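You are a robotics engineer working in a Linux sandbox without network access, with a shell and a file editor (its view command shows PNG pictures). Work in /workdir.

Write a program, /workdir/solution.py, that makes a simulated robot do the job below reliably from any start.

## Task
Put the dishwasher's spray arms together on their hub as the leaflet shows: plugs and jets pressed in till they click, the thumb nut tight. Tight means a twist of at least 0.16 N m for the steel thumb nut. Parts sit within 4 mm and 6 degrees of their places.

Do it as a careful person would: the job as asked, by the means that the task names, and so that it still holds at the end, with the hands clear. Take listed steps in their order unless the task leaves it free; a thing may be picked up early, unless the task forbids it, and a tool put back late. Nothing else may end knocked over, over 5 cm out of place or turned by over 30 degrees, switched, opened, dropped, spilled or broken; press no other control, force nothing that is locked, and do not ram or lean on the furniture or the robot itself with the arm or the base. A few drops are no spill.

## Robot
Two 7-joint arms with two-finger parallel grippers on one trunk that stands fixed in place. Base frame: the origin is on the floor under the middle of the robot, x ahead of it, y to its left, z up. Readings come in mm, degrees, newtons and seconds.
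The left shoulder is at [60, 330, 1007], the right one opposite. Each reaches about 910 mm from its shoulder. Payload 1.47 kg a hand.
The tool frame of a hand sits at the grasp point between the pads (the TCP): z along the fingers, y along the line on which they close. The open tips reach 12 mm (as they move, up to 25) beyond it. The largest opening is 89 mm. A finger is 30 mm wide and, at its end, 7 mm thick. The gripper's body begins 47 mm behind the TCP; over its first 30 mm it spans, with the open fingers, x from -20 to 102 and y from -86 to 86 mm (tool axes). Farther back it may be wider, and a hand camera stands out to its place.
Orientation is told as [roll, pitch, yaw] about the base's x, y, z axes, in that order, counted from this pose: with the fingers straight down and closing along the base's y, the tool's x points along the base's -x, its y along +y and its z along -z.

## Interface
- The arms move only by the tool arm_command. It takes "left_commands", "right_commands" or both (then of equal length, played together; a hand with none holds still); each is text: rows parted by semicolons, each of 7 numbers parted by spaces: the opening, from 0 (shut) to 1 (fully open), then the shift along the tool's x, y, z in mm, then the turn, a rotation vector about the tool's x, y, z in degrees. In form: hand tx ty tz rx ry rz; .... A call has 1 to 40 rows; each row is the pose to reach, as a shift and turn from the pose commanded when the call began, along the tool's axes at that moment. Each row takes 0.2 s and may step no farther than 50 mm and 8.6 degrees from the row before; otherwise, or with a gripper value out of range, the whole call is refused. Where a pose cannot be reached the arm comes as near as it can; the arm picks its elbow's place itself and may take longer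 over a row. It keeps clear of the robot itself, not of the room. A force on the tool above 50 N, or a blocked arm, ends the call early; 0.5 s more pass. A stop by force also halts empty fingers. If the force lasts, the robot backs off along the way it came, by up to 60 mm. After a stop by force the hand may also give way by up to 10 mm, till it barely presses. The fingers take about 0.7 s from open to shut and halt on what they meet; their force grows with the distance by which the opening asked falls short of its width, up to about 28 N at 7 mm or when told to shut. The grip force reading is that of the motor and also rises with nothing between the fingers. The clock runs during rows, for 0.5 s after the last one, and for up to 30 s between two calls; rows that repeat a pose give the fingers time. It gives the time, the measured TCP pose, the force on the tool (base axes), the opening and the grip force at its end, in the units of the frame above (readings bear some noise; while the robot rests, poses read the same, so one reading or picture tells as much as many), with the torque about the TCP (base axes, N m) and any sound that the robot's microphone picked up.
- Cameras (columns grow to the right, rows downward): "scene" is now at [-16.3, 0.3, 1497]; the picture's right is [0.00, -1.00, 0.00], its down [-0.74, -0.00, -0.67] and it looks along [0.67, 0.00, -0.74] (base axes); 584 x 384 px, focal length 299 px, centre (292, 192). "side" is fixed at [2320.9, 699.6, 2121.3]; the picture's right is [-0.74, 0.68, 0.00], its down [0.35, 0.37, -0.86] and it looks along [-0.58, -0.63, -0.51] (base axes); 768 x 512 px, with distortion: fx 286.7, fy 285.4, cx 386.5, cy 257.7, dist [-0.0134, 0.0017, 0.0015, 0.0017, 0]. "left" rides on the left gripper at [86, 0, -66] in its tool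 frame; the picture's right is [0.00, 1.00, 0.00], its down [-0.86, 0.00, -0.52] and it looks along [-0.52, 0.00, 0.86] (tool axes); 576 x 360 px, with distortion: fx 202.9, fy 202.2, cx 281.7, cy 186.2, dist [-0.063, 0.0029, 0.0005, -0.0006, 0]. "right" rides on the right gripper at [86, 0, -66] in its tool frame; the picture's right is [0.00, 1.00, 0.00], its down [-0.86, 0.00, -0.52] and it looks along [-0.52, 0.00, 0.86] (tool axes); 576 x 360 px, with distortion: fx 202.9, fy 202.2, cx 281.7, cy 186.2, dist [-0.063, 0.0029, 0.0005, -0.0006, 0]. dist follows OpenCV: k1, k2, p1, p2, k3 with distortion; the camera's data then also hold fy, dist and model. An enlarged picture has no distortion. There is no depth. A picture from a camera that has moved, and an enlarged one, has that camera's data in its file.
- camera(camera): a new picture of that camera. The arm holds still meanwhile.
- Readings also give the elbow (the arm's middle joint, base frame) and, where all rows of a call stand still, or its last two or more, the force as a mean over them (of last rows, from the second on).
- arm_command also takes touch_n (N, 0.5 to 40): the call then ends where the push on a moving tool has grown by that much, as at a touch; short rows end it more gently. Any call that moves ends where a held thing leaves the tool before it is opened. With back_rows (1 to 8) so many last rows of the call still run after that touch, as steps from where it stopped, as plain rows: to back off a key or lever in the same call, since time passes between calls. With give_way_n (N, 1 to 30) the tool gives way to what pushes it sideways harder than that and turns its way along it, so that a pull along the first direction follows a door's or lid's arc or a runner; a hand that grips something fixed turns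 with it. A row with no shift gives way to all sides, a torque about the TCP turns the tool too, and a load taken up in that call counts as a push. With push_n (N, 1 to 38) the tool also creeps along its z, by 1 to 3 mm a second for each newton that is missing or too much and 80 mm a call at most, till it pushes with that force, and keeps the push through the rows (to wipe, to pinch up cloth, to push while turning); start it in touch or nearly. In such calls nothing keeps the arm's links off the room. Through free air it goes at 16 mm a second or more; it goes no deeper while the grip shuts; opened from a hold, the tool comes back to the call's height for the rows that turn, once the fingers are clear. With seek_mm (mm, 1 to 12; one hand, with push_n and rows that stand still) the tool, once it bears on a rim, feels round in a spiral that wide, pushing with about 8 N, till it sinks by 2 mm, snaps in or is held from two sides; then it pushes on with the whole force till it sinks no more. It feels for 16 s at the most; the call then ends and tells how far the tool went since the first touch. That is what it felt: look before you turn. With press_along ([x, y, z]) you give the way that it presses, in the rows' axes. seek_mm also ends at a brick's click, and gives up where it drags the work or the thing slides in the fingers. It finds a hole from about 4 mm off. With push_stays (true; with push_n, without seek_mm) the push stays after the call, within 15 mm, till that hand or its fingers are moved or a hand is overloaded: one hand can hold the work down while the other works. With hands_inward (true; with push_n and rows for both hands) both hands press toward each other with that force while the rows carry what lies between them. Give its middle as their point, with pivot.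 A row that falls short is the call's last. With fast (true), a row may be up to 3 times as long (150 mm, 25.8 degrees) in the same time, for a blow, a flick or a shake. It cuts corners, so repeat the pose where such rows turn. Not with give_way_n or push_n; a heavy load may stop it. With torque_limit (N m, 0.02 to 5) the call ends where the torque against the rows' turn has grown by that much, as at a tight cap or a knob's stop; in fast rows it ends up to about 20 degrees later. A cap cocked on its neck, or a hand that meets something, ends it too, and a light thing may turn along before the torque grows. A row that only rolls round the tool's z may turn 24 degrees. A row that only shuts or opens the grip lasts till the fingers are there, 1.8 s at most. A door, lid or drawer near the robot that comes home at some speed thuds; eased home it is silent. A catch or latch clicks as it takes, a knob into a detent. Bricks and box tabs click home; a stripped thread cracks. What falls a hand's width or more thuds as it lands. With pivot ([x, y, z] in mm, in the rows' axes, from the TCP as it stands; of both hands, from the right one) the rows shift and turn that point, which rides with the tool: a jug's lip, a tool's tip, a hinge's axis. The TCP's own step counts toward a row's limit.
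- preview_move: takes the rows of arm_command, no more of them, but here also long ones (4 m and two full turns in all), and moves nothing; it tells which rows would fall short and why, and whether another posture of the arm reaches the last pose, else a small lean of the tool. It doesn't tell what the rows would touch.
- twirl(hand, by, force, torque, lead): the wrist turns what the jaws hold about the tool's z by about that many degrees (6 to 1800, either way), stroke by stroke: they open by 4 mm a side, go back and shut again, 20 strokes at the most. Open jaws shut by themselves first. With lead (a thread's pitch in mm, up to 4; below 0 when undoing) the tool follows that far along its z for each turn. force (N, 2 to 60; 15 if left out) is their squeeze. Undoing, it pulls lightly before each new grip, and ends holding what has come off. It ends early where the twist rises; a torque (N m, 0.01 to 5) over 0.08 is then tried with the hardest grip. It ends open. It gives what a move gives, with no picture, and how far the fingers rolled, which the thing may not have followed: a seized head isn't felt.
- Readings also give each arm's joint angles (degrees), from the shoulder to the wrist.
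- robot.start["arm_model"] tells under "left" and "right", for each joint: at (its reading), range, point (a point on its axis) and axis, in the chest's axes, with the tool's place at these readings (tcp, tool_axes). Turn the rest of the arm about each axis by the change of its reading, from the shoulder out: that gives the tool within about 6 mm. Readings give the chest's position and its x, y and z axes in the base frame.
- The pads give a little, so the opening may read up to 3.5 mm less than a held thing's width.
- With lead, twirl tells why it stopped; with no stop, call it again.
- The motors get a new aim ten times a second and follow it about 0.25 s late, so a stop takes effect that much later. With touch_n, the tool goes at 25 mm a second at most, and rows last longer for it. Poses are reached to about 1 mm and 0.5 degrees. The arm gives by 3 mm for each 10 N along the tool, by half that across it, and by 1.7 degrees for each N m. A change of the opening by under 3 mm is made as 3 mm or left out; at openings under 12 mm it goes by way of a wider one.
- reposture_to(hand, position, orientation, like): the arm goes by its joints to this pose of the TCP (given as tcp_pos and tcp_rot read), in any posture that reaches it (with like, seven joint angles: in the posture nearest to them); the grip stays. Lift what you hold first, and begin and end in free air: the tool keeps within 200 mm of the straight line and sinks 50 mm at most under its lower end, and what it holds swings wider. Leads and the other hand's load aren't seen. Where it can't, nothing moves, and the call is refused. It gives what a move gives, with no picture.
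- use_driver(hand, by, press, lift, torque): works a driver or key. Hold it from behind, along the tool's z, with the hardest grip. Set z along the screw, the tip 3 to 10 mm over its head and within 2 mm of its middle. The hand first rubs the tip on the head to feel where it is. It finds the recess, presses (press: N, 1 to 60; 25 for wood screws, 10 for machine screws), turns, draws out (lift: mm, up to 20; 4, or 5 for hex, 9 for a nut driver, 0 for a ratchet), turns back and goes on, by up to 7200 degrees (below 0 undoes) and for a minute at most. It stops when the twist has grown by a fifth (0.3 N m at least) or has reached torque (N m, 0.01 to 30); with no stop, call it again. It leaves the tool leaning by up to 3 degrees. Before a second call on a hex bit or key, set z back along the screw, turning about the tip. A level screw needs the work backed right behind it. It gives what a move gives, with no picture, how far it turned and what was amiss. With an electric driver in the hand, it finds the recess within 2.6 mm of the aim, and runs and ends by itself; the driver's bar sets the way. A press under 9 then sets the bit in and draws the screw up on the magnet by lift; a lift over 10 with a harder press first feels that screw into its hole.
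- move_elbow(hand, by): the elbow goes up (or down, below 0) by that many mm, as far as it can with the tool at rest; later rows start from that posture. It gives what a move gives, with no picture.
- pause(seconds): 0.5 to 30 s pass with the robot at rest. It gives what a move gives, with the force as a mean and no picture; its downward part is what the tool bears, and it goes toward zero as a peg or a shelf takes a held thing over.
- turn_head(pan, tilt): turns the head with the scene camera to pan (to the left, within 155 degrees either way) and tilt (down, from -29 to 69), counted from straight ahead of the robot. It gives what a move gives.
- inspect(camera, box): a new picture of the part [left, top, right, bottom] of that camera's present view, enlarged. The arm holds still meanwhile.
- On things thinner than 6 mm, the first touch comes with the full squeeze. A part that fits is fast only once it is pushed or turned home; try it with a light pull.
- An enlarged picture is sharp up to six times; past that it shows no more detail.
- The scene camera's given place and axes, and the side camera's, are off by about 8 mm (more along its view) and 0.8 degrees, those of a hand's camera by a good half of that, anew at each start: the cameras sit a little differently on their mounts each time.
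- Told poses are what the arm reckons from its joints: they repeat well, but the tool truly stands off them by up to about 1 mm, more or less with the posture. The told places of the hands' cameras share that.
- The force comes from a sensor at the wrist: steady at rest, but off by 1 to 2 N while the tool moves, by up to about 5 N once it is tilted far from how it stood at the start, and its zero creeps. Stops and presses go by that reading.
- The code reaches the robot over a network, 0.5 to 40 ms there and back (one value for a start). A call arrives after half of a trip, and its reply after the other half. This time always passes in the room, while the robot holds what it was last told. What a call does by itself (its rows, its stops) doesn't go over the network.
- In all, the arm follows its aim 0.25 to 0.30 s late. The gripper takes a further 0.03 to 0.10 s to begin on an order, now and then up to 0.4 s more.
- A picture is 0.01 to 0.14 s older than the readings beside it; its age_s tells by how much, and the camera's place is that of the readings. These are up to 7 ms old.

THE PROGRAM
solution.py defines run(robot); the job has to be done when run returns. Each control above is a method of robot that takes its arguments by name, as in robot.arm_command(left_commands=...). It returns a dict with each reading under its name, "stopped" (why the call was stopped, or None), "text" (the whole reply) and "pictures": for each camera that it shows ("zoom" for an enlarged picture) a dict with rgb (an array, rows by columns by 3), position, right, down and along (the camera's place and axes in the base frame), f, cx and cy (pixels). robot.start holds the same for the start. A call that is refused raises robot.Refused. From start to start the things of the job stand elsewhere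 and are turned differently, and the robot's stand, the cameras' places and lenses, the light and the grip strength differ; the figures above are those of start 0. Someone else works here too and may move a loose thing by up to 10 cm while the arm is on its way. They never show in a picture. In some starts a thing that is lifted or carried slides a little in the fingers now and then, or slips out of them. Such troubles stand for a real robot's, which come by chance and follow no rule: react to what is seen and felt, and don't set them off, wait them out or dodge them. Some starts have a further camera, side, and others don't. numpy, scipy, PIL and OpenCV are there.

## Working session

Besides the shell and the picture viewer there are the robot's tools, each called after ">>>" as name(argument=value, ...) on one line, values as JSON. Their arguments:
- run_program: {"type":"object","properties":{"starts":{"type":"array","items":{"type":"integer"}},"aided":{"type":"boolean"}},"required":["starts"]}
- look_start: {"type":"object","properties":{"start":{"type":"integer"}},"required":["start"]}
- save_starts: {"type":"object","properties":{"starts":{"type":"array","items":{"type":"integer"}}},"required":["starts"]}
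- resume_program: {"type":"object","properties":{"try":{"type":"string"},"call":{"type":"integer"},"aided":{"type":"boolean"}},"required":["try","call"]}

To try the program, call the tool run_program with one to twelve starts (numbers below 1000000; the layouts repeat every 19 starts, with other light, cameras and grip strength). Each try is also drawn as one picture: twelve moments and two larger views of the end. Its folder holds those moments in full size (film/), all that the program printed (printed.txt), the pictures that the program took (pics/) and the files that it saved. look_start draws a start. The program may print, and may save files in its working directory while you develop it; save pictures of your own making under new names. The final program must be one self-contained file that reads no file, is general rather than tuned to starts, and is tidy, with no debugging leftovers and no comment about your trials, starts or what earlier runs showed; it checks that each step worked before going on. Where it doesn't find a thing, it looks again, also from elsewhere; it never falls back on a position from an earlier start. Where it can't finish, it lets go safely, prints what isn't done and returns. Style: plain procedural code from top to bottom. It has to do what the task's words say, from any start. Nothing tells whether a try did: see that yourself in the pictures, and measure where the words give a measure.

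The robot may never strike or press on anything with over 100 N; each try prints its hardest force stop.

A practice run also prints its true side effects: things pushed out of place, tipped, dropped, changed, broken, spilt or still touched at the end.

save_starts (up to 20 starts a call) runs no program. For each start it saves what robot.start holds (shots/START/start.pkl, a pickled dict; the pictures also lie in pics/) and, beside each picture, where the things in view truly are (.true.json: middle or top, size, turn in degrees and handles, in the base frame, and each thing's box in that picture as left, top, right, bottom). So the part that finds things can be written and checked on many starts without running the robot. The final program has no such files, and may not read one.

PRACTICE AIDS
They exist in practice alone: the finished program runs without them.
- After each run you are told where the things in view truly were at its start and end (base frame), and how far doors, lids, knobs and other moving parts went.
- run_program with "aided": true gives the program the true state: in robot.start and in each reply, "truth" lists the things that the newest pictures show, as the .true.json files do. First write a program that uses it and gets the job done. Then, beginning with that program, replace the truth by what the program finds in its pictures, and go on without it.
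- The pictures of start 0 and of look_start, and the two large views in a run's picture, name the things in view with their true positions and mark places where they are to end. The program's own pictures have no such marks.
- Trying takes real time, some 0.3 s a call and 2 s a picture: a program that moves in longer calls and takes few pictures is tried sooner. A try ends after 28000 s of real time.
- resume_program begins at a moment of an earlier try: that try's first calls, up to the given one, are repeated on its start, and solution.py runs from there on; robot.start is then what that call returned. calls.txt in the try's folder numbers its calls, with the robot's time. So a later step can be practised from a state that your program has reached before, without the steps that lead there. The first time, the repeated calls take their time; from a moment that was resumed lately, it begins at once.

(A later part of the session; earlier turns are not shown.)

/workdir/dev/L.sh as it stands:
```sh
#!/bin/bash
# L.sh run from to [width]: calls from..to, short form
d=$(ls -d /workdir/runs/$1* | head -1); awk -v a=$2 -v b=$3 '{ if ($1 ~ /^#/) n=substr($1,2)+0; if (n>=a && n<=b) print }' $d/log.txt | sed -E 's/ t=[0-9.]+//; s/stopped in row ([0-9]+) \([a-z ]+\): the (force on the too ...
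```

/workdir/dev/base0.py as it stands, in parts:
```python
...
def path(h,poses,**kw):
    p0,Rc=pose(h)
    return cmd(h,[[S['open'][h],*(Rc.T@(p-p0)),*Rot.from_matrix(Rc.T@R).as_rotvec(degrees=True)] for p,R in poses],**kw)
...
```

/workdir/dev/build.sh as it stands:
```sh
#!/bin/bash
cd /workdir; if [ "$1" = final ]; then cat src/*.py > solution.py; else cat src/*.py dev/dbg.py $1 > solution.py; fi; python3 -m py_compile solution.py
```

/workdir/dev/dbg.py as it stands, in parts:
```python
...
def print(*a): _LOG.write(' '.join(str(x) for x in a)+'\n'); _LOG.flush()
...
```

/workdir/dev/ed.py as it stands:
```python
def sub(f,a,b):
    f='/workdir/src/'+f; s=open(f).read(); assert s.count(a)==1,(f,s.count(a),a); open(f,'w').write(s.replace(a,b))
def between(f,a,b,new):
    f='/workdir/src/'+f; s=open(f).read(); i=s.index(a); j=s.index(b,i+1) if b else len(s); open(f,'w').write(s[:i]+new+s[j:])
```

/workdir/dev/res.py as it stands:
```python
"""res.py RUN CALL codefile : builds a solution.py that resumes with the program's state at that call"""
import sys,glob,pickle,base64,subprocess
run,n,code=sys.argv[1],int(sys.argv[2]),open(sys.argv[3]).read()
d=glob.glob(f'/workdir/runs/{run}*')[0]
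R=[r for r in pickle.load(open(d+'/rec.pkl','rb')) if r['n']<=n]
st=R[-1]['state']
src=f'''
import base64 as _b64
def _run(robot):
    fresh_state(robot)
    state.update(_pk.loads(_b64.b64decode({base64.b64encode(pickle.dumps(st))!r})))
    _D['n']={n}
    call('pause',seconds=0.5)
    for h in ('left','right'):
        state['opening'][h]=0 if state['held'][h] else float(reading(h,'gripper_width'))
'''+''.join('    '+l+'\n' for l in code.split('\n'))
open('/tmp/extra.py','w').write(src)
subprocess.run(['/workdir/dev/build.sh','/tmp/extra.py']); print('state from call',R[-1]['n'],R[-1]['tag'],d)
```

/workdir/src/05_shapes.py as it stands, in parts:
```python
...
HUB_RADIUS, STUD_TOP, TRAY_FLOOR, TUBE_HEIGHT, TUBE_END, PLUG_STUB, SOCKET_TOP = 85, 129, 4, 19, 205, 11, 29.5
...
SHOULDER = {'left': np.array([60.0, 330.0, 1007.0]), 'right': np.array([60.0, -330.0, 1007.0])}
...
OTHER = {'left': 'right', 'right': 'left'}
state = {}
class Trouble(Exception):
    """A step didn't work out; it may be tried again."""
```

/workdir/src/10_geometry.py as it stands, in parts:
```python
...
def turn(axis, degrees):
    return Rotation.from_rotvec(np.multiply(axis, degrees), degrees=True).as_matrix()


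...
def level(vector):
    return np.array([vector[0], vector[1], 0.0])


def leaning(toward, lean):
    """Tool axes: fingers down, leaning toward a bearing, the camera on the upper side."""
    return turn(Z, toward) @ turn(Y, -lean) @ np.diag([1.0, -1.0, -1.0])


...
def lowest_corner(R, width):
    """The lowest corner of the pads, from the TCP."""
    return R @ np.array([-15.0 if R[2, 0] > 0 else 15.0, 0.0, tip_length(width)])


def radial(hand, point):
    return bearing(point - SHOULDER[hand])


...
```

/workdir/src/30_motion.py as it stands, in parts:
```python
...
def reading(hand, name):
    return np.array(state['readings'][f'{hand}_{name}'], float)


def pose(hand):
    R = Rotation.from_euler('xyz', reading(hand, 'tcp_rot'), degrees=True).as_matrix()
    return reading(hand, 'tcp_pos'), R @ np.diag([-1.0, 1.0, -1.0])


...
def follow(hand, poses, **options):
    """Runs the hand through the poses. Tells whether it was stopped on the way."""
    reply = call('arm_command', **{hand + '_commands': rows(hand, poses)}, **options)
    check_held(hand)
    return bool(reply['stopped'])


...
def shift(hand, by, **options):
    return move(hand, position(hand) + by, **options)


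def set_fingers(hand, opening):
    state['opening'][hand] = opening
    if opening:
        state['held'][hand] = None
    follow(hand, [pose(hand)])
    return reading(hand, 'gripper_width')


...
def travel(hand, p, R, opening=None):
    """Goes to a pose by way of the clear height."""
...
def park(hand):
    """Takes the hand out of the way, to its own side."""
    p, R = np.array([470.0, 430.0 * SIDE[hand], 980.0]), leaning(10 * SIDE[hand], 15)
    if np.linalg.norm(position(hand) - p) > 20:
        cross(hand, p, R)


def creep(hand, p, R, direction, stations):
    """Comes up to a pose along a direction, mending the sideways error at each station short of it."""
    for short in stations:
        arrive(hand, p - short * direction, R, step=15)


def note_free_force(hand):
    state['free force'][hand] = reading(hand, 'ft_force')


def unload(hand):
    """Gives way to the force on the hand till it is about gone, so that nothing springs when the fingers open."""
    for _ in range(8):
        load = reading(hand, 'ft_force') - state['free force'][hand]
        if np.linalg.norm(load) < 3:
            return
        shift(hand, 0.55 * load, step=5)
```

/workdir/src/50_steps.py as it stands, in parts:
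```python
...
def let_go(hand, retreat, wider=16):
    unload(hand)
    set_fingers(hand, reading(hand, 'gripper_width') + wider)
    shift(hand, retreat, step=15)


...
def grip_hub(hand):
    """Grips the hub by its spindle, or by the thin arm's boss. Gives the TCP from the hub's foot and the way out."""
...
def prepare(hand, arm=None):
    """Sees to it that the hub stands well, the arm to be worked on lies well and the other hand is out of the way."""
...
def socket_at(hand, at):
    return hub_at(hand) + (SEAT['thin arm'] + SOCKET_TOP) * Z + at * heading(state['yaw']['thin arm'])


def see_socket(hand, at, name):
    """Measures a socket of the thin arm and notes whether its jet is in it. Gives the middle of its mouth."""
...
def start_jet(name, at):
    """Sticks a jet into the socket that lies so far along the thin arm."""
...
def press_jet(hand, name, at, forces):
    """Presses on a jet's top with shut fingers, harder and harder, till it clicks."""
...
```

```bash
cd /workdir && J=1 dev/L.sh 030 1 2000 200 | cut -c1-190; grep tilt runs/030*/log.txt
```

```text
  #348 r p=821.8 -58.4 914.9 r=-0.1 40.1 -160.5 F=-0.2 -0.3 -0.1 w=0.0 j=20 49 0 71 -0 20 0  
  #349 r p=821.9 -58.5 914.9 r=-0.1 40.1 -160.5 F=-0.3 -0.2 -0.1 w=0.0 j=20 49 0 71 -0 20 0  
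  #350 r p=821.9 -57.7 914.8 r=0.2 40 -160.3 F=0 -0.3 -0.1 w=32.0 j=20 49 -0 70 -0 20 0  
> 1 see_socket right 170 blue jet q=[0.8] [825.1 -56.4 852.3] True yaw=-58.7 err=[ 0.6  1.3 -2.2] tyaw=-59.0
  #352 r p=821.9 -57.7 914.8 r=0.2 40 -160.3 F=0 -0.2 -0.1 w=0.0 j=20 49 -0 70 -0 20 0  
  #353 r p=821 -57.5 905.4 r=0.2 40 -160.3 F=-0.1 -0.1 0 w=0.0 j=20 50 -0 71 -0 19 0  
  #354 r p=820.8 -58.7 901.3 r=0.2 40 -160.3 F=-0.3 -0.2 0 w=0.0 j=20 50 -0 71 -0 18 0  
  #355 r p=822 -58.4 894.6 r=0.2 40.4 -160.3 F=-0.3 -0.3 1.3 w=0.0 j=20 51 -0 72 -0 17 0  STOP7 force on the tool changed
  #356 r p=825.7 -56.4 891.4 r=0 41.8 -160.5 F=-0.3 -0.5 19.4 w=0.0 j=20 52 0 71 -0 15 0  
tilt 0 20 way [ 0.  0. -1.] drift [ 4.8  0.7 -3.1] F [-0.3 -0.5 19.4]
  #357 r p=822.9 -58.1 893.4 r=0 40.3 -160.5 F=0.1 -0.7 5 w=0.0 j=20 51 0 71 -0 17 0  
  #358 r p=821 -58.6 908.7 r=-0.3 39.6 -160.2 F=-0.1 -0.2 -0.1 w=0.0 j=19 50 1 71 -0 20 -0  
  #359 r p=820.8 -58.3 909 r=-0.3 39.7 -160.2 F=-0.1 -0.2 -0.1 w=32.0 j=19 50 1 71 -0 20 -0  
> 2 see_socket right 170 blue jet q=[0.81] [825.2 -56.6 852.3] True yaw=-58.7 err=[ 0.7  1.1 -2.2] tyaw=-59.0
  #361 r p=820.8 -58.3 909.1 r=-0.3 39.7 -160.2 F=0 -0.3 0 w=0.0 j=19 50 1 71 -0 20 -0  
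  #362 r p=820.8 -57.7 905.2 r=-0.1 40.2 -160.5 F=-0.1 -0.3 -0.1 w=0.0 j=20 50 0 71 -0 19 0  
  #363 r p=821.4 -57.7 901.9 r=0.4 39.6 -160.3 F=-0.1 -0.2 0.1 w=0.0 j=20 50 -0 70 -1 20 1  
  #364 r p=822.4 -57.6 894.4 r=0.3 39.9 -160.3 F=-0.2 -0.4 1.5 w=0.0 j=20 51 -0 71 -1 18 1  STOP8 force on the tool changed
  #365 r p=819.7 -58.9 891.4 r=0.4 41.9 -160.2 F=0.3 -0.8 19.7 w=0.0 j=20 50 -0 74 -1 14 1  
tilt 15 20 way [-0.2 -0.1 -1. ] drift [-2.  -0.3 -2.8] F [ 0.3 -0.8 19.7]
  #366 r p=821.7 -58.4 893.3 r=0.3 40.4 -160.3 F=-0.1 -0.6 6.8 w=0.0 j=20 51 -0 72 -1 17 1  
  #367 r p=820.6 -58.6 907.5 r=0 39.4 -160 F=-0.3 -0.1 -0.1 w=0.0 j=19 50 1 71 -0 20 -0  
  #368 r p=820.7 -58.6 907.7 r=0 39.4 -160 F=-0.2 -0.2 -0.1 w=32.0 j=19 50 1 71 -0 20 -0  
> 3 see_socket right 170 blue jet q=[0.78] [823.9 -57.2 852.4] True yaw=-59.2 err=[-0.7  0.6 -2.1] tyaw=-59.0
  #370 r p=820.7 -58.6 907.8 r=0 39.4 -160 F=-0.2 -0.2 0 w=0.0 j=19 50 1 71 -0 20 -0  
  #371 r p=820.1 -57.9 905.8 r=0.2 39.9 -160.4 F=-0.2 -0.2 0.1 w=0.0 j=20 50 0 71 -1 19 1  
  #372 r p=819.9 -58.5 901.8 r=-0.2 39.9 -160.4 F=0 -0.3 -0.2 w=0.0 j=19 50 1 72 -0 18 0  
  #373 r p=820.5 -59.2 894.3 r=-0.1 40 -160.3 F=-0.1 -0.4 1.4 w=0.0 j=19 51 1 72 -0 18 0  STOP8 force on the tool changed
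  #374 r p=813.1 -62.8 891.2 r=0 42 -160.3 F=0.8 -1.6 19.7 w=0.0 j=19 49 0 77 -1 12 0  
tilt 25 20 way [-0.4 -0.1 -0.9] drift [-7.2 -0.9 -2.9] F [ 0.8 -1.6 19.7]
  #375 r p=818.6 -60.5 893.2 r=-0.1 40.6 -160.4 F=-0.2 -1 7.5 w=0.0 j=19 50 1 73 -1 16 0  
  #376 r p=818.8 -58.3 905.6 r=0.1 39.5 -160.2 F=-0.3 -0.3 0 w=0.0 j=20 49 0 72 -1 20 0  
  #377 r p=818.9 -58.3 905.8 r=0.1 39.5 -160.2 F=-0.3 -0.2 0 w=32.0 j=19 49 0 72 -1 20 0  
> 4 see_socket right 170 blue jet q=[0.8] [821.6 -58.3 852.3] True yaw=-60.1 err=[-0.4  0.9 -2.2] tyaw=-60.0
  #379 r p=818.8 -58.3 905.8 r=0.1 39.5 -160.2 F=-0.3 -0.3 0 w=0.0 j=20 49 0 72 -1 20 0  
  #380 r p=817.8 -59.5 905.9 r=-0.5 39.7 -160.6 F=-0.2 -0.3 -0.1 w=0.0 j=19 49 1 72 -0 19 0  
  #381 r p=817.9 -60.8 901.9 r=0.3 40 -160.1 F=-0.2 -0.2 0 w=0.0 j=19 49 0 73 -1 18 0  
  #382 r p=818.6 -60.6 894.4 r=0.4 40.3 -160.1 F=-0.1 -0.6 1.4 w=0.0 j=20 50 0 73 -1 17 0  STOP7 force on the tool changed
  #383 r p=812.8 -63.8 889.7 r=0.6 43 -160.1 F=0.6 -1.9 25.4 w=0.0 j=20 49 -0 78 -1 10 1  heard: snap
tilt 20 26 way [-0.3 -0.1 -0.9] drift [-5.2 -1.1 -4.5] F [ 0.6 -1.9 25.4]
  #384 r p=816 -62.3 891.4 r=0.5 41.5 -160.1 F=0.3 -1.8 11.7 w=0.0 j=19 49 0 76 -1 14 1  
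== end # 384 cpu 1
tilt 0 20 way [ 0.  0. -1.] drift [ 4.8  0.7 -3.1] F [-0.3 -0.5 19.4]
tilt 15 20 way [-0.2 -0.1 -1. ] drift [-2.  -0.3 -2.8] F [ 0.3 -0.8 19.7]
tilt 25 20 way [-0.4 -0.1 -0.9] drift [-7.2 -0.9 -2.9] F [ 0.8 -1.6 19.7]
tilt 20 26 way [-0.3 -0.1 -0.9] drift [-5.2 -1.1 -4.5] F [ 0.6 -1.9 25.4]
```

```bash
cd /workdir && cat > /tmp/c.py <<'E'
name,at,hand='blue jet',170,'right'
state['filled']={170}
mouth=see_socket(hand,at,name)
park('right')
_, way_out = grip_hub('left')
shift('left', -14 * Z, step=3)
tool=leaning(radial(hand,mouth),40)
def corner():
    p,R=pose(hand); return p+lowest_corner(R,0)
for how,force in (('push',27),('touch',30),('touch',36),('push',33),('push',38)):
    mouth=socket_at(hand,at)
    travel(hand,mouth+34*Z-lowest_corner(tool,0),tool,32)
    mouth=see_socket(hand,at,name); set_fingers(hand,0)
    creep(hand, mouth + 21 * Z - lowest_corner(tool, 0), tool, -Z, (4, 0))
    note_free_force(hand)
    shift(hand, -20 * Z, step=2, touch_n=4)
    c0=corner()
    way=turn(tool[:,1],-11)@-Z
    if how=='push': follow(hand, [pose(hand)] * 10, push_n=force, press_along=(way @ pose(hand)[1]).tolist())
    else: shift(hand, 70*way, step=2, touch_n=force)
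    print('tilt',how,force,'drift',(corner()-c0)@turn(Z,radial(hand,mouth)),'F',reading(hand,'ft_force'),'L',reading('left','ft_force'), state['readings']['stopped'])
    unload(hand)
    shift(hand,25*Z,step=8)
E
python3 dev/res.py 029_start7 345 /tmp/c.py
```

```text
state from call 345 see_socket /workdir/runs/029_start7
```

>>> resume_program(try="029_start7", call=345, aided=true)

```text
start 7: the program ran to its end; ended at 474 s after 63 calls; force stops 0; side effects: sa rinse is still touched; picture: runs/031_start7/film.png
truly, at the start (base frame, mm): spray arm hub middle [758.0, 145.0, 805.0], turned -91.0 degrees; bearing ring middle [595.0, -177.0, 750.0], turned -3.0 degrees; thick wash arm middle [606.0, 164.0, 763.0], turned -89.0 degrees; thin rinse arm middle [536.0, 162.0, 762.0], turned -89.0 degrees; end plug middle [657.0, -183.0, 761.0], turned -3.0 degrees; end plug middle [652.0, -252.0, 761.0], turned 177.0 degrees; blue rinse jet middle [719.0, -186.0, 758.0], turned -3.0 degrees; blue rinse jet middle [770.0, -259.0, 758.0], turned -3.0 degrees; yellow rinse jet middle [715.0, -256.0, 758.0], turned -3.0 degrees; yellow rinse jet middle [774.0, -190.0, 758.0], turned -3.0 degrees; steel thumb nut middle [590.0, -251.0, 753.0], turned -3.0 degrees; spray arm tray middle [572.0, 163.0, 747.0], turned -89.0 degrees; jet tray middle [687.0, -220.0, 747.0], turned -93.0 degrees
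truly, at the end (base frame, mm): spray arm hub middle [738.0, 88.0, 805.0], turned -93.0 degrees; thick wash arm middle [738.0, 89.0, 806.0], turned -60.0 degrees; thin rinse arm middle [738.0, 88.0, 844.0], turned -61.0 degrees; end plug middle [632.0, 269.0, 806.0], turned -150.0 degrees; end plug middle [843.0, -91.0, 806.0], turned 30.0 degrees; blue rinse jet middle [819.0, -62.0, 852.0], turned 10.0 degrees; yellow rinse jet middle [774.0, -189.0, 758.0], turned -3.0 degrees; steel thumb nut middle [590.0, -251.0, 753.0], turned -3.0 degrees; spray arm tray middle [572.0, 163.0, 747.0], turned -89.0 degrees; leaflet middle [979.0, 127.0, 873.0], turned -91.0 degrees; jet tray middle [687.0, -219.0, 747.0], turned -93.0 degrees
```

```bash
cd /workdir && dev/L.sh 031 1 2000 300 | grep -v -E 'F=-?0\.[0-9] -?0\.[0-9] -?0\.[0-9] |^tilt' | cut -c1-150; grep tilt runs/031*/log.txt
```

```text
  #350 r p=469.2 -430.7 980.2 r=-0.3 15.1 169.9 F=-0.1 -0.5 0 w=31.7 reposture_to 
  #352 l p=688.5 106.2 990.1 r=-0.1 39.5 160.4 F=-0.5 0.3 1.3 w=52.4 reposture_to 
> 2 see_hub left q=[0.58, 0.66] True [737.3  88.5 739.7] err=[ 0.3  0.5 -0.8] tyaw=-93.0 tilt=0
  #357 l p=731.2 90.8 880.6 r=0.3 40.2 160.6 F=0 0.5 0.8 w=66.4 
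  #359 l p=731.9 89.9 880.2 r=0.3 41.2 160.7 F=-4.9 2.1 15.2 w=35.3 
  #361 r p=821.6 -57.7 927.3 r=0.4 39.9 -160.3 F=-0.3 -0.2 0 w=31.7 reposture_to 
> 3 see_socket right 170 blue jet q=[0.73] [817.  -62.2 852.3] True yaw=-62.1 err=[-0.8 -0.1 -2.2] tyaw=-62.0
  #368 r p=811.9 -63.6 892.7 r=-0.2 42.8 -160.2 F=-1.7 -0.9 26.8 w=0.0 
  #369 r p=809.3 -65.5 893.5 r=-0.2 41.6 -160.2 F=0.8 -0.4 14.6 w=0.0 
  #370 r p=808.7 -65.6 893.8 r=-0.2 41 -160.2 F=1 -0.7 9.3 w=0.0 
  #371 r p=808.5 -65.6 894.1 r=-0.3 40.6 -160.2 F=1 -0.1 5.1 w=0.0 
  #372 r p=808.4 -65.5 894.3 r=-0.3 40.4 -160.2 F=0.9 -0.1 3.1 w=0.0 
  #373 r p=808.8 -65.7 894.3 r=-0.3 40.2 -160.2 F=0.7 0.4 2.5 w=0.0 
> 4 see_socket right 170 blue jet q=[0.67] [814.4 -64.4 852.1] True yaw=-63.2 err=[ 1.9  0.4 -3.4] tyaw=-64.0
  #377 r p=812.4 -63.3 914 r=-0.2 40.1 -160.7 F=-0.2 -0.3 0 w=0.0 
  #378 r p=811 -66.2 905.5 r=0.1 39.9 -160.2 F=-0.1 -0.2 0 w=0.0 
  #379 r p=810.7 -65 901.5 r=0.1 39.9 -160.2 F=-0.2 -0.2 0 w=0.0 
  #380 r p=810.7 -64.9 894.8 r=0.1 40.2 -160.3 F=-0.2 -0.3 1 w=0.0 STOP7 force on the tool changed
  #381 r p=810.1 -65.2 892.7 r=0 43.2 -160.2 F=-0.5 -0.2 2.1 w=0.0 heard: snap | STOP22 force on the tool changed
  #382 r p=810 -65.4 916.6 r=0.1 43.2 -160.2 F=-0.2 -0.3 0 w=0.0 
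  #383 r p=810.3 -64.5 913.8 r=-0.1 40 -160.4 F=-0.2 -0.3 0 w=32.0 
> 5 see_socket right 170 blue jet q=[0.61] [815.7 -63.7 852.2] True yaw=-62.8 err=[ 0.5 -0.3 -3.3] tyaw=-63.0
  #385 r p=810.2 -64.5 914.1 r=-0.1 40 -160.4 F=-0.1 -0.4 0 w=0.0 
  #386 r p=811.7 -65.2 905.8 r=-0.2 40 -160.4 F=-0.1 -0.2 0 w=0.0 
  #388 r p=812.5 -65 893.7 r=0.5 39.9 -160 F=0 -0.2 1 w=0.0 STOP7 force on the tool changed
  #389 r p=812.5 -64.8 892.9 r=0.5 43.8 -160 F=-1.9 0 3.4 w=0.0 STOP26 force on the tool changed
  #390 r p=811.5 -65.5 892.8 r=0.5 43.8 -160 F=0.4 0.8 2.1 w=0.0 
  #391 r p=812.4 -65.5 917.5 r=0.6 43.7 -160 F=-0.1 -0.3 0 w=0.0 
> 6 see_socket right 170 blue jet q=[0.59] [817.4 -63.2 852.2] True yaw=-62.2 err=[-0.4 -1.1 -3.3] tyaw=-62.0
  #394 r p=810.4 -63.9 914.6 r=0.2 40 -160.3 F=-0.2 -0.3 0 w=0.0 
  #398 r p=813.8 -65.5 892.9 r=0.2 43.5 -159.7 F=-1 -0.3 2.9 w=0.0 stopped in row 10 (right hand): the arm was blocked; the commanded pose is now the 
  #399 r p=814.2 -65.6 915.8 r=0.3 43.5 -159.7 F=-0.2 -0.2 0 w=0.0 
  #400 r p=812.7 -63.4 914.6 r=0.2 39.7 -160.3 F=-0.2 -0.3 0 w=32.0 
> 7 see_socket right 170 blue jet q=[0.62] [818.5 -62.5 852.1] True yaw=-61.7 err=[ 0.7 -0.4 -3.4] tyaw=-62.0
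  #406 r p=814.5 -63.7 892.7 r=0.2 44 -160.3 F=-1.9 0.1 3.5 w=0.0 stopped in row 10 (right hand): the arm was blocked; the commanded pose is now the m
== end # 408 cpu 1
> 2 see_hub left q=[0.58, 0.66] True [737.3  88.5 739.7] err=[ 0.3  0.5 -0.8] tyaw=-93.0 tilt=0
tilt push 27 drift [-0.6  0.1 -6.5] F [-1.7 -0.9 26.8] L [-0.1 -1.1  1.3] None
tilt touch 30 drift [ 0.8 -0.  -1.8] F [-0.5 -0.2  2.1] L [-3.7  0.1  2.6] stopped in row 22 (right hand): the force on the tool changed by as much as was asked; the commanded pose now lies on the row's line, as far along as the tool got
tilt touch 36 drift [ 2.   0.2 -0.5] F [-1.9  0.   3.4] L [-3.8  0.4  2. ] stopped in row 26 (right hand): the force on the tool changed by as much as was asked; the commanded pose now lies on the row's line, as far along as the tool got
tilt push 33 drift [ 0.8  0.  -0.6] F [-1.  -0.3  2.9] L [-4.   0.9  2.3] stopped in row 10 (right hand): the arm was blocked; the commanded pose is now the measured one
tilt push 38 drift [ 1.5  0.1 -0.9] F [-1.9  0.1  3.5] L [-2.9  1.1  1.8] stopped in row 10 (right hand): the arm was blocked; the commanded pose is now the measured one
```

```bash
cd /workdir && python3 - <<'E'
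import sys; sys.path.insert(0,'/workdir/dev')
from ed import *
between('50_steps.py','def press_jet','def nut_pose','''def press_jet(hand, name, at, force):
    """Presses on a jet's top with shut fingers."""
    mouth = socket_at(hand, at)
    tool = leaning(radial(hand, mouth), np.clip(0.13 * (np.linalg.norm(level(mouth - SHOULDER[hand])) - 490), 15, 40))
    travel(hand, mouth + 34 * Z - lowest_corner(tool, 0), tool, 32)
    mouth = see_socket(hand, at, name)
    if at not in state['filled']:
        raise Trouble(f'the {name} is not in its socket')
    set_fingers(hand, 0)
    creep(hand, mouth + 21 * Z - lowest_corner(tool, 0), tool, -Z, (4, 0))
    note_free_force(hand)
    if shift(hand, -20 * Z, step=2, touch_n=4):
        # The arm gives outward under the load; aimed a little inward, the fingertips stay on the jet.
        shift(hand, (1.5 * force + 10) * turn(tool[:, 1], -11) @ -Z, step=2, touch_n=force)
    unload(hand)
    shift(hand, 22 * Z, step=8)


def press_jet_braced(name, at):
    """Presses an outer jet as hard as need be, while the other hand holds the hub down against tipping."""
    hand = 'right' if at > 0 else 'left'
    holder = OTHER[hand]
    park('right')
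    _, way_out = grip_hub(holder)
    follow(holder, [pose(holder)] * 6, push_n=12, press_along=(-Z @ pose(holder)[1]).tolist(), push_stays=True)
    try:
        press_jet(hand, name, at, 38)
    finally:
        park(hand)
        let_go(holder, way_out, 30)


def fit_jet(name, at):
    """Puts a jet into its socket and presses it, harder and harder, till it clicks."""
    prepare('right', 'thin arm')
    if at not in state['filled']:
        start_jet(name, at)
    for force in (21, 28, 38):
        if force > 30 and abs(at) > HUB_RADIUS:
            press_jet_braced(name, at)
        else:
            press_jet('right', name, at, force)
        if state['clicks']:
            return
    raise Trouble(f'the {name} did not click')


''')
E
python3 dev/lint.py; grep -n -E 'see_socket right -170' runs/029_start7/log.txt; dev/L.sh 029_start7 428 440 100
cat > /tmp/c.py <<'E'
_s=shift
def shift2(hand,by,**k):
    def corner():
        p,R=pose(hand); return p+lowest_corner(R,0)
    c0=corner(); o=_s(hand,by,**k)
    if k.get('touch_n',0)>10: print('tilt',hand,k,'drift',(corner()-c0)@turn(Z,radial(hand,c0)),'other',reading(OTHER[hand],'ft_force'),state['readings']['stopped'])
    return o
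globals()['shift']=shift2
press_jet_braced('blue jet',-170)
print('clicks',state['clicks'])
park('left')
press_jet_braced('blue jet',170)
park('left')
press_jet('right','blue jet',-170,28)
park('right')
E
```

```text
unused top: {'run'}
long: [] lines 1367
388:> 114 see_socket right -170 blue jet q=[0.43, 0.8] [658.3 239.3 852.2] False yaw=-62.4 err=[-0.9 -0.8 -2.3] tyaw=-62.0
399:> 116 see_socket right -170 blue jet q=[0.79] [658.4 239.2 852.3] True yaw=-62.4 err=[-0.8  0.1 -2.2] tyaw=-62.0
  #428 r p=654.5 235.7 881.3 r=0.3 40.5 -136.4 F=-0.2 0 1.4 w=15.7 STOP12 force on the tool changed
  #429 r p=654.2 234.9 880.5 r=0.4 40.3 -136.4 F=-0.1 -0.3 0.1 w=31.7 
  #430 r p=654 234.6 913.1 r=0.3 40.4 -136.4 F=-0.1 -0.5 -0.1 w=31.7 
  #431 r p=655.3 235.9 914.2 r=-0.1 40 -136.7 F=-0.1 -0.4 0 w=31.7 
> 116 see_socket right -170 blue jet q=[0.79] [658.4 239.2 852.3] True yaw=-62.4 err=[-0.8  0.1 -2.2
  #433 r p=655.2 235.9 914.1 r=-0.1 40 -136.7 F=-0.1 -0.5 0 w=0.0 
  #434 r p=655.3 237.3 905.7 r=-0.1 40 -136.2 F=-0.1 -0.3 0.2 w=0.0 
  #435 r p=655.6 236.1 901.7 r=0.2 39.9 -136.3 F=0.1 -0.2 0.2 w=0.0 
  #436 r p=656 236.5 894.4 r=0.2 40.2 -136.3 F=-0.3 -0.3 1.5 w=0.0 STOP8 force on the tool changed
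  #437 r p=657.7 238.3 891.3 r=0.4 41.4 -136.1 F=0.2 -0.5 15.7 w=0.0 
  #438 r p=659.1 238.9 889.8 r=0.5 42.2 -136.1 F=0.3 -0.8 22.7 w=0.0 heard: snap
  #439 r p=657.6 238.1 890.9 r=0.3 41.2 -136.1 F=0.1 0.3 13.8 w=0.0 
  #440 r p=656.8 237.7 891.6 r=0.3 40.7 -136.1 F=0 0.2 9.1 w=0.0 
```

```bash
cd /workdir && python3 - <<'E'
import sys; sys.path.insert(0,'/workdir/dev')
from ed import *
sub('50_steps.py',"""    park('right')
    _, way_out = grip_hub(holder)""","""    park(hand)
    _, way_out = grip_hub(holder)""")
E
python3 dev/res.py 029_start7 432 /tmp/c.py
```

```text
state from call 432 see_socket /workdir/runs/029_start7
```

>>> resume_program(try="029_start7", call=432, aided=true)

```text
start 7: the program ran to its end; ended at 625 s after 74 calls; force stops 0; side effects: none; picture: runs/032_start7/film.png
truly, at the start (base frame, mm): spray arm hub middle [758.0, 145.0, 805.0], turned -91.0 degrees; bearing ring middle [595.0, -177.0, 750.0], turned -3.0 degrees; thick wash arm middle [606.0, 164.0, 763.0], turned -89.0 degrees; thin rinse arm middle [536.0, 162.0, 762.0], turned -89.0 degrees; end plug middle [657.0, -183.0, 761.0], turned -3.0 degrees; end plug middle [652.0, -252.0, 761.0], turned 177.0 degrees; blue rinse jet middle [719.0, -186.0, 758.0], turned -3.0 degrees; blue rinse jet middle [770.0, -259.0, 758.0], turned -3.0 degrees; yellow rinse jet middle [715.0, -256.0, 758.0], turned -3.0 degrees; yellow rinse jet middle [774.0, -190.0, 758.0], turned -3.0 degrees; steel thumb nut middle [590.0, -251.0, 753.0], turned -3.0 degrees; spray arm tray middle [572.0, 163.0, 747.0], turned -89.0 degrees; jet tray middle [687.0, -220.0, 747.0], turned -93.0 degrees
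truly, at the end (base frame, mm): spray arm hub middle [739.0, 89.0, 805.0], turned -94.0 degrees; thick wash arm middle [740.0, 89.0, 806.0], turned -58.0 degrees; thin rinse arm middle [740.0, 89.0, 843.0], turned -64.0 degrees; end plug middle [629.0, 266.0, 806.0], turned -148.0 degrees; blue rinse jet middle [666.0, 242.0, 859.0], turned 29.0 degrees; yellow rinse jet middle [715.0, -256.0, 758.0], turned -3.0 degrees; yellow rinse jet middle [774.0, -189.0, 758.0], turned -3.0 degrees; steel thumb nut middle [590.0, -251.0, 753.0], turned -3.0 degrees; spray arm tray middle [572.0, 163.0, 747.0], turned -89.0 degrees; jet tray middle [687.0, -219.0, 747.0], turned -93.0 degrees
```

```bash
cd /workdir && J=1 dev/L.sh 032 1 2000 300 | cut -c1-175; grep tilt runs/032*/log.txt | cut -c1-200
```

```text
  #434 r p=654.8 236.1 927.7 r=-0.1 39.9 -136.6 F=0 -0.3 0.1 w=31.7 j=43 52 1 64 -1 24 1  
  #435 r p=693.5 61.5 987.4 r=-0.2 40.1 -148.3 F=-0.1 -0.4 0 w=31.7 j=32 30 -1 90 1 20 -1 reposture_to 
  #436 r p=692.7 61.9 988.6 r=0.3 39.8 -148 F=-0.2 -0.3 0.1 w=66.4 j=33 30 -1 90 1 20 -1  
> 1 see_hub right q=[0.56, 0.52] True [738.9  89.1 737.6] err=[-0.1  0.1 -2.9] tyaw=-94.0 tilt=0
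  #439 r p=720 77.4 916.6 r=-0.3 40.1 -148.4 F=-0.1 -0.4 0.1 w=66.4 j=32 42 -0 84 1 15 -1  
  #440 r p=733.1 85.1 878.3 r=0.3 39.9 -148.5 F=-0.2 -0.4 0 w=66.4 j=33 48 -1 78 1 13 0  
  #441 r p=733 85.1 878.3 r=0.3 39.9 -148.5 F=-0.3 -0.4 0 w=36.0 j=33 48 -1 79 1 13 0  
  #442 r p=733.5 85.3 878.2 r=0.3 40.5 -148.5 F=-7.3 -4.8 11.6 w=36.0 j=33 48 -1 79 1 12 0  
  #443 l p=667.7 239.4 930.3 r=-0.1 15.3 171.5 F=0 0.7 1.7 w=64.4 j=7 19 2 103 -1 42 1 reposture_to 
  #444 l p=668.7 237.4 915.4 r=-0.1 15.3 171.5 F=0.5 0.5 1.4 w=32.4 j=7 20 2 104 -1 40 1  
> 2 see_socket left -170 blue jet q=[0.68] [658.4 239.2 854.5] True yaw=-61.8 err=[-1.8  0.1  0. ] tyaw=-62.0
  #446 l p=668.4 237.3 915.8 r=0 14.9 171.6 F=0.3 0.4 1.3 w=0.0 j=7 21 2 104 -1 41 1  
  #447 l p=666.4 238.3 906.7 r=-0.1 15.4 171 F=0.3 0.8 1.3 w=0.0 j=7 21 2 105 -1 39 0  
  #448 l p=666.3 237.8 901.9 r=0 14.9 171.6 F=0.1 0.9 1.3 w=0.0 j=7 21 2 105 -1 39 1  
  #449 l p=666.4 238.1 899 r=0 14.9 171.6 F=0.3 0.9 1.7 w=0.0 j=7 22 2 105 -1 38 1  STOP5 force on the tool changed
  #450 l p=668.8 241.4 892.7 r=-0.4 17.4 171.6 F=-1.6 1.2 5.4 w=0.0 j=7 21 2 108 -2 34 1  heard: snap | STOP23 force on the tool changed
tilt left {'step': 2, 'touch_n': 38} drift [ 3.1  3.8 -6.6] other [-5.4 -2.4 11.3] STOP23 force on the tool changed
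  #451 l p=668.4 241.1 893.7 r=-0.4 17.4 171.7 F=0.7 0.3 2.9 w=0.0 j=7 21 2 108 -2 34 1  
  #452 l p=667.8 241.1 915 r=-0.4 17.4 171.7 F=0.3 0.5 1.2 w=0.0 j=7 19 2 107 -2 36 1  
  #453 l p=668.9 242.2 930.6 r=-0.4 17.4 171.7 F=0 0.6 1.2 w=0.0 j=7 18 2 106 -1 39 1  
  #454 l p=470 430.5 980.3 r=0.1 15.1 -169.9 F=0.5 0.6 0.8 w=0.0 j=-14 -20 0 140 2 45 -5 reposture_to 
  #455 r p=733.4 85.1 876.4 r=0.2 40.6 -148.6 F=1.9 1.2 5.1 w=35.6 j=33 48 -1 79 1 12 -0  
  #456 r p=733.5 85.1 876.4 r=0.2 40.4 -148.6 F=0.9 0.5 2.9 w=35.6 j=32 48 -1 79 1 12 0  
  #457 r p=733.4 85.2 876.4 r=0.2 40.3 -148.6 F=0.7 -0.4 2.8 w=35.6 j=33 49 -1 79 1 12 0  
  #458 r p=732.7 85.4 873.8 r=0.1 40 -148.4 F=-0.1 -0.4 0.2 w=65.2 j=32 49 -1 79 1 12 -0  
  #459 r p=694.2 61.9 983.8 r=0.1 40 -148.4 F=0 -0.3 0 w=65.2 j=32 31 -1 90 0 19 -0  
clicks 1
  #460 r p=582.2 -184.6 981.9 r=-2.5 27.8 -170.3 F=0 -0.3 0 w=65.2 j=24 -3 -8 129 -2 26 6 reposture_to 
  #461 r p=470.9 -429 980.3 r=-0.1 15.1 170.1 F=0.1 -0.2 0 w=65.2 j=-14 -20 0 140 2 46 -5 reposture_to 
  #462 l p=580.9 267.5 984.7 r=1.7 27.5 176 F=0.2 0.8 1.2 w=0.0 j=5 -6 2 132 1 27 1 reposture_to 
  #463 l p=690.4 105.7 989.9 r=-0.1 39.9 160.3 F=0.3 0 1.4 w=0.0 j=12 16 7 111 -6 13 5 reposture_to 
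  #464 l p=690.6 107 989.9 r=0 40.1 160.4 F=0 0.3 1.4 w=66.1 j=12 16 7 111 -6 13 4  
> 4 see_hub left q=[0.57, 0.61] True [739.6  89.9 739.9] err=[ 0.6  0.9 -0.6] tyaw=-94.0 tilt=0
  #467 l p=718.4 97.8 918.9 r=-0.1 40.1 160.4 F=0.2 0.8 1.3 w=66.1 j=15 28 4 107 -9 6 7  
  #468 l p=733.8 91.9 879.7 r=-0.1 40.1 160.4 F=0.4 0.6 1.5 w=66.1 j=16 34 3 103 -9 3 7  
  #469 l p=732.7 91.7 880.2 r=0 39.8 160.5 F=-0.2 0.7 1.7 w=34.7 j=16 34 3 103 -9 3 7  
  #470 l p=733.8 91.4 880.2 r=0.1 40.4 160.6 F=-4 2.6 11.9 w=34.7 j=16 34 3 103 -9 2 7  
  #471 r p=644.1 -243.9 954.9 r=-1.8 27.6 -175.8 F=0.1 -0.5 0 w=65.2 j=19 8 -11 120 3 24 2 reposture_to 
  #472 r p=815.8 -61.2 927.7 r=0.3 40.1 -160.6 F=-0.2 -0.3 0.1 w=65.2 j=20 47 -1 73 -0 20 0 reposture_to 
  #473 r p=816.1 -61.8 914.8 r=-0.6 40 -160.3 F=-0.1 -0.3 0 w=32.4 j=19 48 1 73 0 19 -1  
> 5 see_socket right 170 blue jet q=[0.76] [815.8 -62.3 852.2] True yaw=-63.4 err=[ 1.3  1.5 -2.3] tyaw=-64.0
  #475 r p=815.8 -61.8 915 r=-0.5 40 -160.3 F=-0.1 -0.3 0.1 w=0.0 j=19 48 1 73 0 19 -1  
  #476 r p=811.9 -63.3 905 r=0.1 39.9 -160.4 F=-0.1 -0.3 0 w=0.0 j=20 48 -0 75 0 17 -0  
  #477 r p=812.3 -64.3 901.1 r=0.1 39.8 -160.4 F=-0.3 -0.3 0.1 w=0.0 j=20 48 0 75 0 17 -0  
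  #478 r p=812.3 -63.7 898.6 r=0.1 40.2 -160.4 F=0 -0.2 0 w=0.0 j=20 48 -0 76 0 16 -0  STOP5 force on the tool changed
  #479 r p=811.6 -64.3 892.8 r=0.2 44.2 -160.4 F=-1.3 -0.5 2.6 w=0.0 j=20 48 0 80 -0 8 0  STOP30 force on the tool changed
tilt right {'step': 2, 'touch_n': 38} drift [ 1.1 -0.4 -5.4] other [-5.9  2.1 12.7] STOP30 force on the tool changed
  #480 r p=811.8 -65.2 912.7 r=0.2 44.2 -160.4 F=-0.2 -0.4 0 w=0.0 j=19 46 0 80 -0 10 0  
  #481 r p=811.7 -65.1 927.6 r=0.2 44.2 -160.4 F=-0.1 -0.4 0 w=0.0 j=19 45 0 79 -0 12 0  
  #482 r p=640.9 -248.2 953.8 r=-2.4 29.9 -176.3 F=0 -0.3 0.1 w=0.0 j=8 7 -0 124 1 20 3 reposture_to 
  #483 r p=469.4 -429.9 980 r=-0.1 14.9 170.2 F=0.2 -0.3 -0.4 w=0.0 j=-14 -20 -0 140 2 46 -5 reposture_to 
  #484 l p=733.2 91.9 879 r=0.4 40.5 160.7 F=1.8 0.4 5.6 w=34.7 j=16 34 3 103 -9 2 7  
  #485 l p=733.4 91.9 879.1 r=0.3 40.3 160.6 F=2.3 -0.5 3.2 w=34.7 j=16 34 3 103 -9 2 7  
  #486 l p=733.7 91.8 879.2 r=0.3 40 160.6 F=0.7 0.4 4.1 w=34.7 j=16 34 3 103 -9 3 7  
  #487 l p=733.8 92.2 877.3 r=0.3 40 160.6 F=-0.1 0.6 1.7 w=64.4 j=16 35 3 103 -9 2 7  
  #488 l p=691.5 107 987.8 r=0.3 40 160.7 F=0 0.6 1.4 w=64.4 j=12 16 8 111 -6 13 4  
  #489 l p=581 269.4 984.6 r=2.3 27.4 176.3 F=0.2 0.7 1.5 w=64.4 j=4 -6 3 132 3 27 0 reposture_to 
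  #490 l p=469.8 430.2 980.1 r=-0.1 15.3 -169.8 F=-0.4 0.8 2 w=64.4 j=-14 -20 0 140 1 45 -5 reposture_to 
  #491 r p=534 -206.8 961.8 r=-2.8 23.1 -173 F=0.1 -0.8 -0.2 w=0.0 j=13 -10 1 137 -0 29 7 reposture_to 
  #492 r p=597.3 16.3 944.9 r=-3 31.5 -155.9 F=-0.2 -0.5 0 w=0.0 j=33 16 -0 113 -4 19 12 reposture_to 
  #493 r p=661.2 239.5 927.1 r=0.3 39.9 -136.4 F=-0.1 -0.5 0.4 w=0.0 j=43 54 0 61 -1 26 0 reposture_to 
  #494 r p=660.1 238.1 915.4 r=-0.3 40.3 -136.8 F=-0.1 -0.6 -0.1 w=32.0 j=43 54 1 62 -1 23 0  
> 6 see_socket right -170 blue jet q=[0.81] [664.3 243.4 852.3] True yaw=-63.9 err=[-0.2  0.6 -2.2] tyaw=-64.0
  #496 r p=660 238.1 915.2 r=-0.3 40.2 -136.8 F=0.1 -0.5 0 w=0.0 j=43 54 1 62 -1 23 0  
  #497 r p=661.1 240.9 905.6 r=0.2 40 -136.5 F=-0.1 -0.5 0 w=0.0 j=43 56 0 61 -1 23 1  
  #498 r p=661.3 240.9 901.6 r=-0.2 39.7 -136.3 F=0.1 -0.4 0.1 w=0.0 j=43 56 1 61 -1 24 -0  
  #499 r p=661.6 241 892.8 r=-0.2 40 -136.2 F=-0.1 -0.4 1.5 w=0.0 j=43 57 1 61 -1 22 -0  STOP8 force on the tool changed
  #500 r p=662.1 240.6 891.8 r=-0.2 43.4 -136.3 F=0 -0.9 4.1 w=0.0 j=43 56 1 65 -1 16 0  STOP23 force on the tool changed
tilt right {'step': 2, 'touch_n': 28} drift [ 1.8 -0.6 -0.7] other [0.3 0.9 1.5] STOP23 force on the tool changed
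  #501 r p=661.4 240.5 892.3 r=-0.2 43.3 -136.2 F=0.1 -0.4 2.7 w=0.0 j=43 56 1 66 -1 16 -0  
  #502 r p=661 240.8 912.4 r=-0.2 43.1 -136.2 F=-0.1 -0.5 0 w=0.0 j=43 54 1 65 -1 18 0  
  #503 r p=660.8 240.8 928.3 r=-0.2 43.2 -136.2 F=-0.1 -0.4 0.1 w=0.0 j=43 52 1 65 -1 20 0  
  #504 r p=597.4 17.8 945.6 r=-3.7 33.7 -155.7 F=-0.1 -0.4 0 w=0.0 j=36 16 -3 115 -2 15 10 reposture_to 
  #505 r p=533.4 -205.9 963.3 r=-3.3 24.3 -173.6 F=-0.2 -0.2 0 w=0.0 j=16 -10 -1 138 -1 28 8 reposture_to 
  #506 r p=469.7 -430.3 980.1 r=-0.2 15.2 169.9 F=0 -0.3 0 w=0.0 j=-14 -20 -0 140 2 45 -5 reposture_to 
== end # 506 cpu 1
> 1 see_hub right q=[0.56, 0.52] True [738.9  89.1 737.6] err=[-0.1  0.1 -2.9] tyaw=-94.0 tilt=0
tilt left {'step': 2, 'touch_n': 38} drift [ 3.1  3.8 -6.6] other [-5.4 -2.4 11.3] stopped in row 23 (left hand): the force on the tool changed by as much as was asked; the commanded pose now lies on 
> 4 see_hub left q=[0.57, 0.61] True [739.6  89.9 739.9] err=[ 0.6  0.9 -0.6] tyaw=-94.0 tilt=0
tilt right {'step': 2, 'touch_n': 38} drift [ 1.1 -0.4 -5.4] other [-5.9  2.1 12.7] stopped in row 30 (right hand): the force on the tool changed by as much as was asked; the commanded pose now lies o
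tilt right {'step': 2, 'touch_n': 28} drift [ 1.8 -0.6 -0.7] other [0.3 0.9 1.5] stopped in row 23 (right hand): the force on the tool changed by as much as was asked; the commanded pose now lies on t
```

```bash
cd /workdir && cat dev/build.sh && dev/build.sh && wc -l src/*.py && cat src/00_head.py src/05_shapes.py src/10_geometry.py
```

```text
#!/bin/bash
cd /workdir; if [ "$1" = final ]; then cat src/*.py > solution.py; else cat src/*.py dev/dbg.py $1 > solution.py; fi; python3 -m py_compile solution.py
    6 src/00_head.py
   51 src/05_shapes.py
   52 src/10_geometry.py
  210 src/20_fit.py
  153 src/30_motion.py
  265 src/40_see.py
  630 src/50_steps.py
 1367 total
import cv2
import numpy as np
from scipy.optimize import least_squares
from scipy.spatial.transform import Rotation

X, Y, Z = np.eye(3)


def drum(low, high, radius, at=0.0):
    """An upright cylinder (foot, axis, length, radius); with no height, just a circle."""
    return at * X + low * Z, Z, high - low, radius


def tube(start, end, radius, height):
    return start * X + height * Z, X, end - start, radius


# The parts' shapes in mm. Each goes into its seat along its -z, with its origin in front.
SOCKETS = (170, -170, 80, -80)
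JET = [drum(0, 9, 4), drum(9, 20, 8), drum(25, 25, 5), drum(25, 25, 1.5)]
SHAPES = {
    'hub': [drum(1, 7.5, 85), drum(11, 11, 30), drum(20, 35, 21.8), drum(35, 120, 8), drum(122.5, 122.5, 7),
            drum(122.5, 128, 4), drum(129, 129, 2.9)],
    'ring': [drum(0, 12, 19.8), drum(12, 12, 8.5)],
    'thick arm': [drum(0, 38, 23.7), drum(38, 38, 8.7), tube(-205, 205, 15.2, 19),
                  tube(-205, -205, 11.8, 19), tube(205, 205, 11.8, 19)],
    'thin arm': [drum(0, 36, 17.7), drum(36, 36, 8.7), tube(-202, 202, 6, 18)]
                + [part for at in SOCKETS for part in (drum(20, 29.5, 8.2, at), drum(29.5, 29.5, 4.9, at))],
    'plug': [drum(0, 0, 10), drum(2, 11, 11.4), drum(11, 27, 16.8), drum(29, 29, 15)],
    'blue jet': JET,
    'yellow jet': JET,
    'nut': [drum(0, 15.5, 16.8), drum(17, 17, 15.7)],
}
OPEN_END = [drum(-150, 0, 15.2), drum(0, 0, 11.8)]
PLUGGED_END = [drum(-150, 5, 15.2), drum(1, 17, 16.8), drum(19, 19, 15)]
EMPTY_SOCKET = [drum(0, 0, 8.2), drum(0, 0, 4.9)]
FILLED_SOCKET = [drum(1, 12, 8), drum(17, 17, 5), drum(17, 17, 1.5)]
HEIGHT = {'ring': 12, 'thick arm': 38, 'thin arm': 36, 'plug': 29, 'blue jet': 25, 'yellow jet': 25, 'nut': 17}
WIDTH = {'ring': 40, 'thick arm': 48, 'thin arm': 36, 'plug': 34, 'blue jet': 16, 'yellow jet': 16, 'nut': 34}
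SEAT = {'ring': 35, 'thick arm': 47, 'thin arm': 85, 'nut': 122}  # undersides above the table, once mounted
GRIP_HEIGHT = {'ring': 2.5, 'thick arm': 18, 'thin arm': 16, 'blue jet': 11.5, 'yellow jet': 11.5, 'nut': 4.5}
HUB_RADIUS, STUD_TOP, TRAY_FLOOR, TUBE_HEIGHT, TUBE_END, PLUG_STUB, SOCKET_TOP = 85, 129, 4, 19, 205, 11, 29.5
PITCH = 1.25
TIGHT = 0.16  # N m

SHOULDER = {'left': np.array([60.0, 330.0, 1007.0]), 'right': np.array([60.0, -330.0, 1007.0])}
WRIST = 247  # behind the TCP
CLEAR = 190  # the height above the table at which the hands cross it
HANDS = ('right', 'left')
SIDE = {'left': 1, 'right': -1}
OTHER = {'left': 'right', 'right': 'left'}

state = {}


class Trouble(Exception):
    """A step didn't work out; it may be tried again."""


# ---------------------------------------------------------------- geometry

def turn(axis, degrees):
    return Rotation.from_rotvec(np.multiply(axis, degrees), degrees=True).as_matrix()


def rotvec(R):
    return Rotation.from_matrix(R).as_rotvec(degrees=True)


def heading(degrees):
    return turn(Z, degrees) @ X


def bearing(vector):
    return np.degrees(np.arctan2(vector[1], vector[0]))


def wrap(degrees, period=360):
    return (degrees + period / 2) % period - period / 2


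def level(vector):
    return np.array([vector[0], vector[1], 0.0])


def leaning(toward, lean):
    """Tool axes: fingers down, leaning toward a bearing, the camera on the upper side."""
    return turn(Z, toward) @ turn(Y, -lean) @ np.diag([1.0, -1.0, -1.0])


def tip_length(width):
    """How far the fingertips reach beyond the TCP at this opening."""
    return np.sqrt(55 ** 2 - (width / 2 - 8.9) ** 2) - 30.0


def lowest_corner(R, width):
    """The lowest corner of the pads, from the TCP."""
    return R @ np.array([-15.0 if R[2, 0] > 0 else 15.0, 0.0, tip_length(width)])


def radial(hand, point):
    return bearing(point - SHOULDER[hand])


def slack(hand, p, R):
    """How many mm of reach the arm has to spare at this pose."""
    wrist = p - WRIST * R[:, 2] - SHOULDER[hand]
    along = wrist @ R[:, 2]
    return 645 - np.hypot(along, np.linalg.norm(wrist - along * R[:, 2]) - 76)
```

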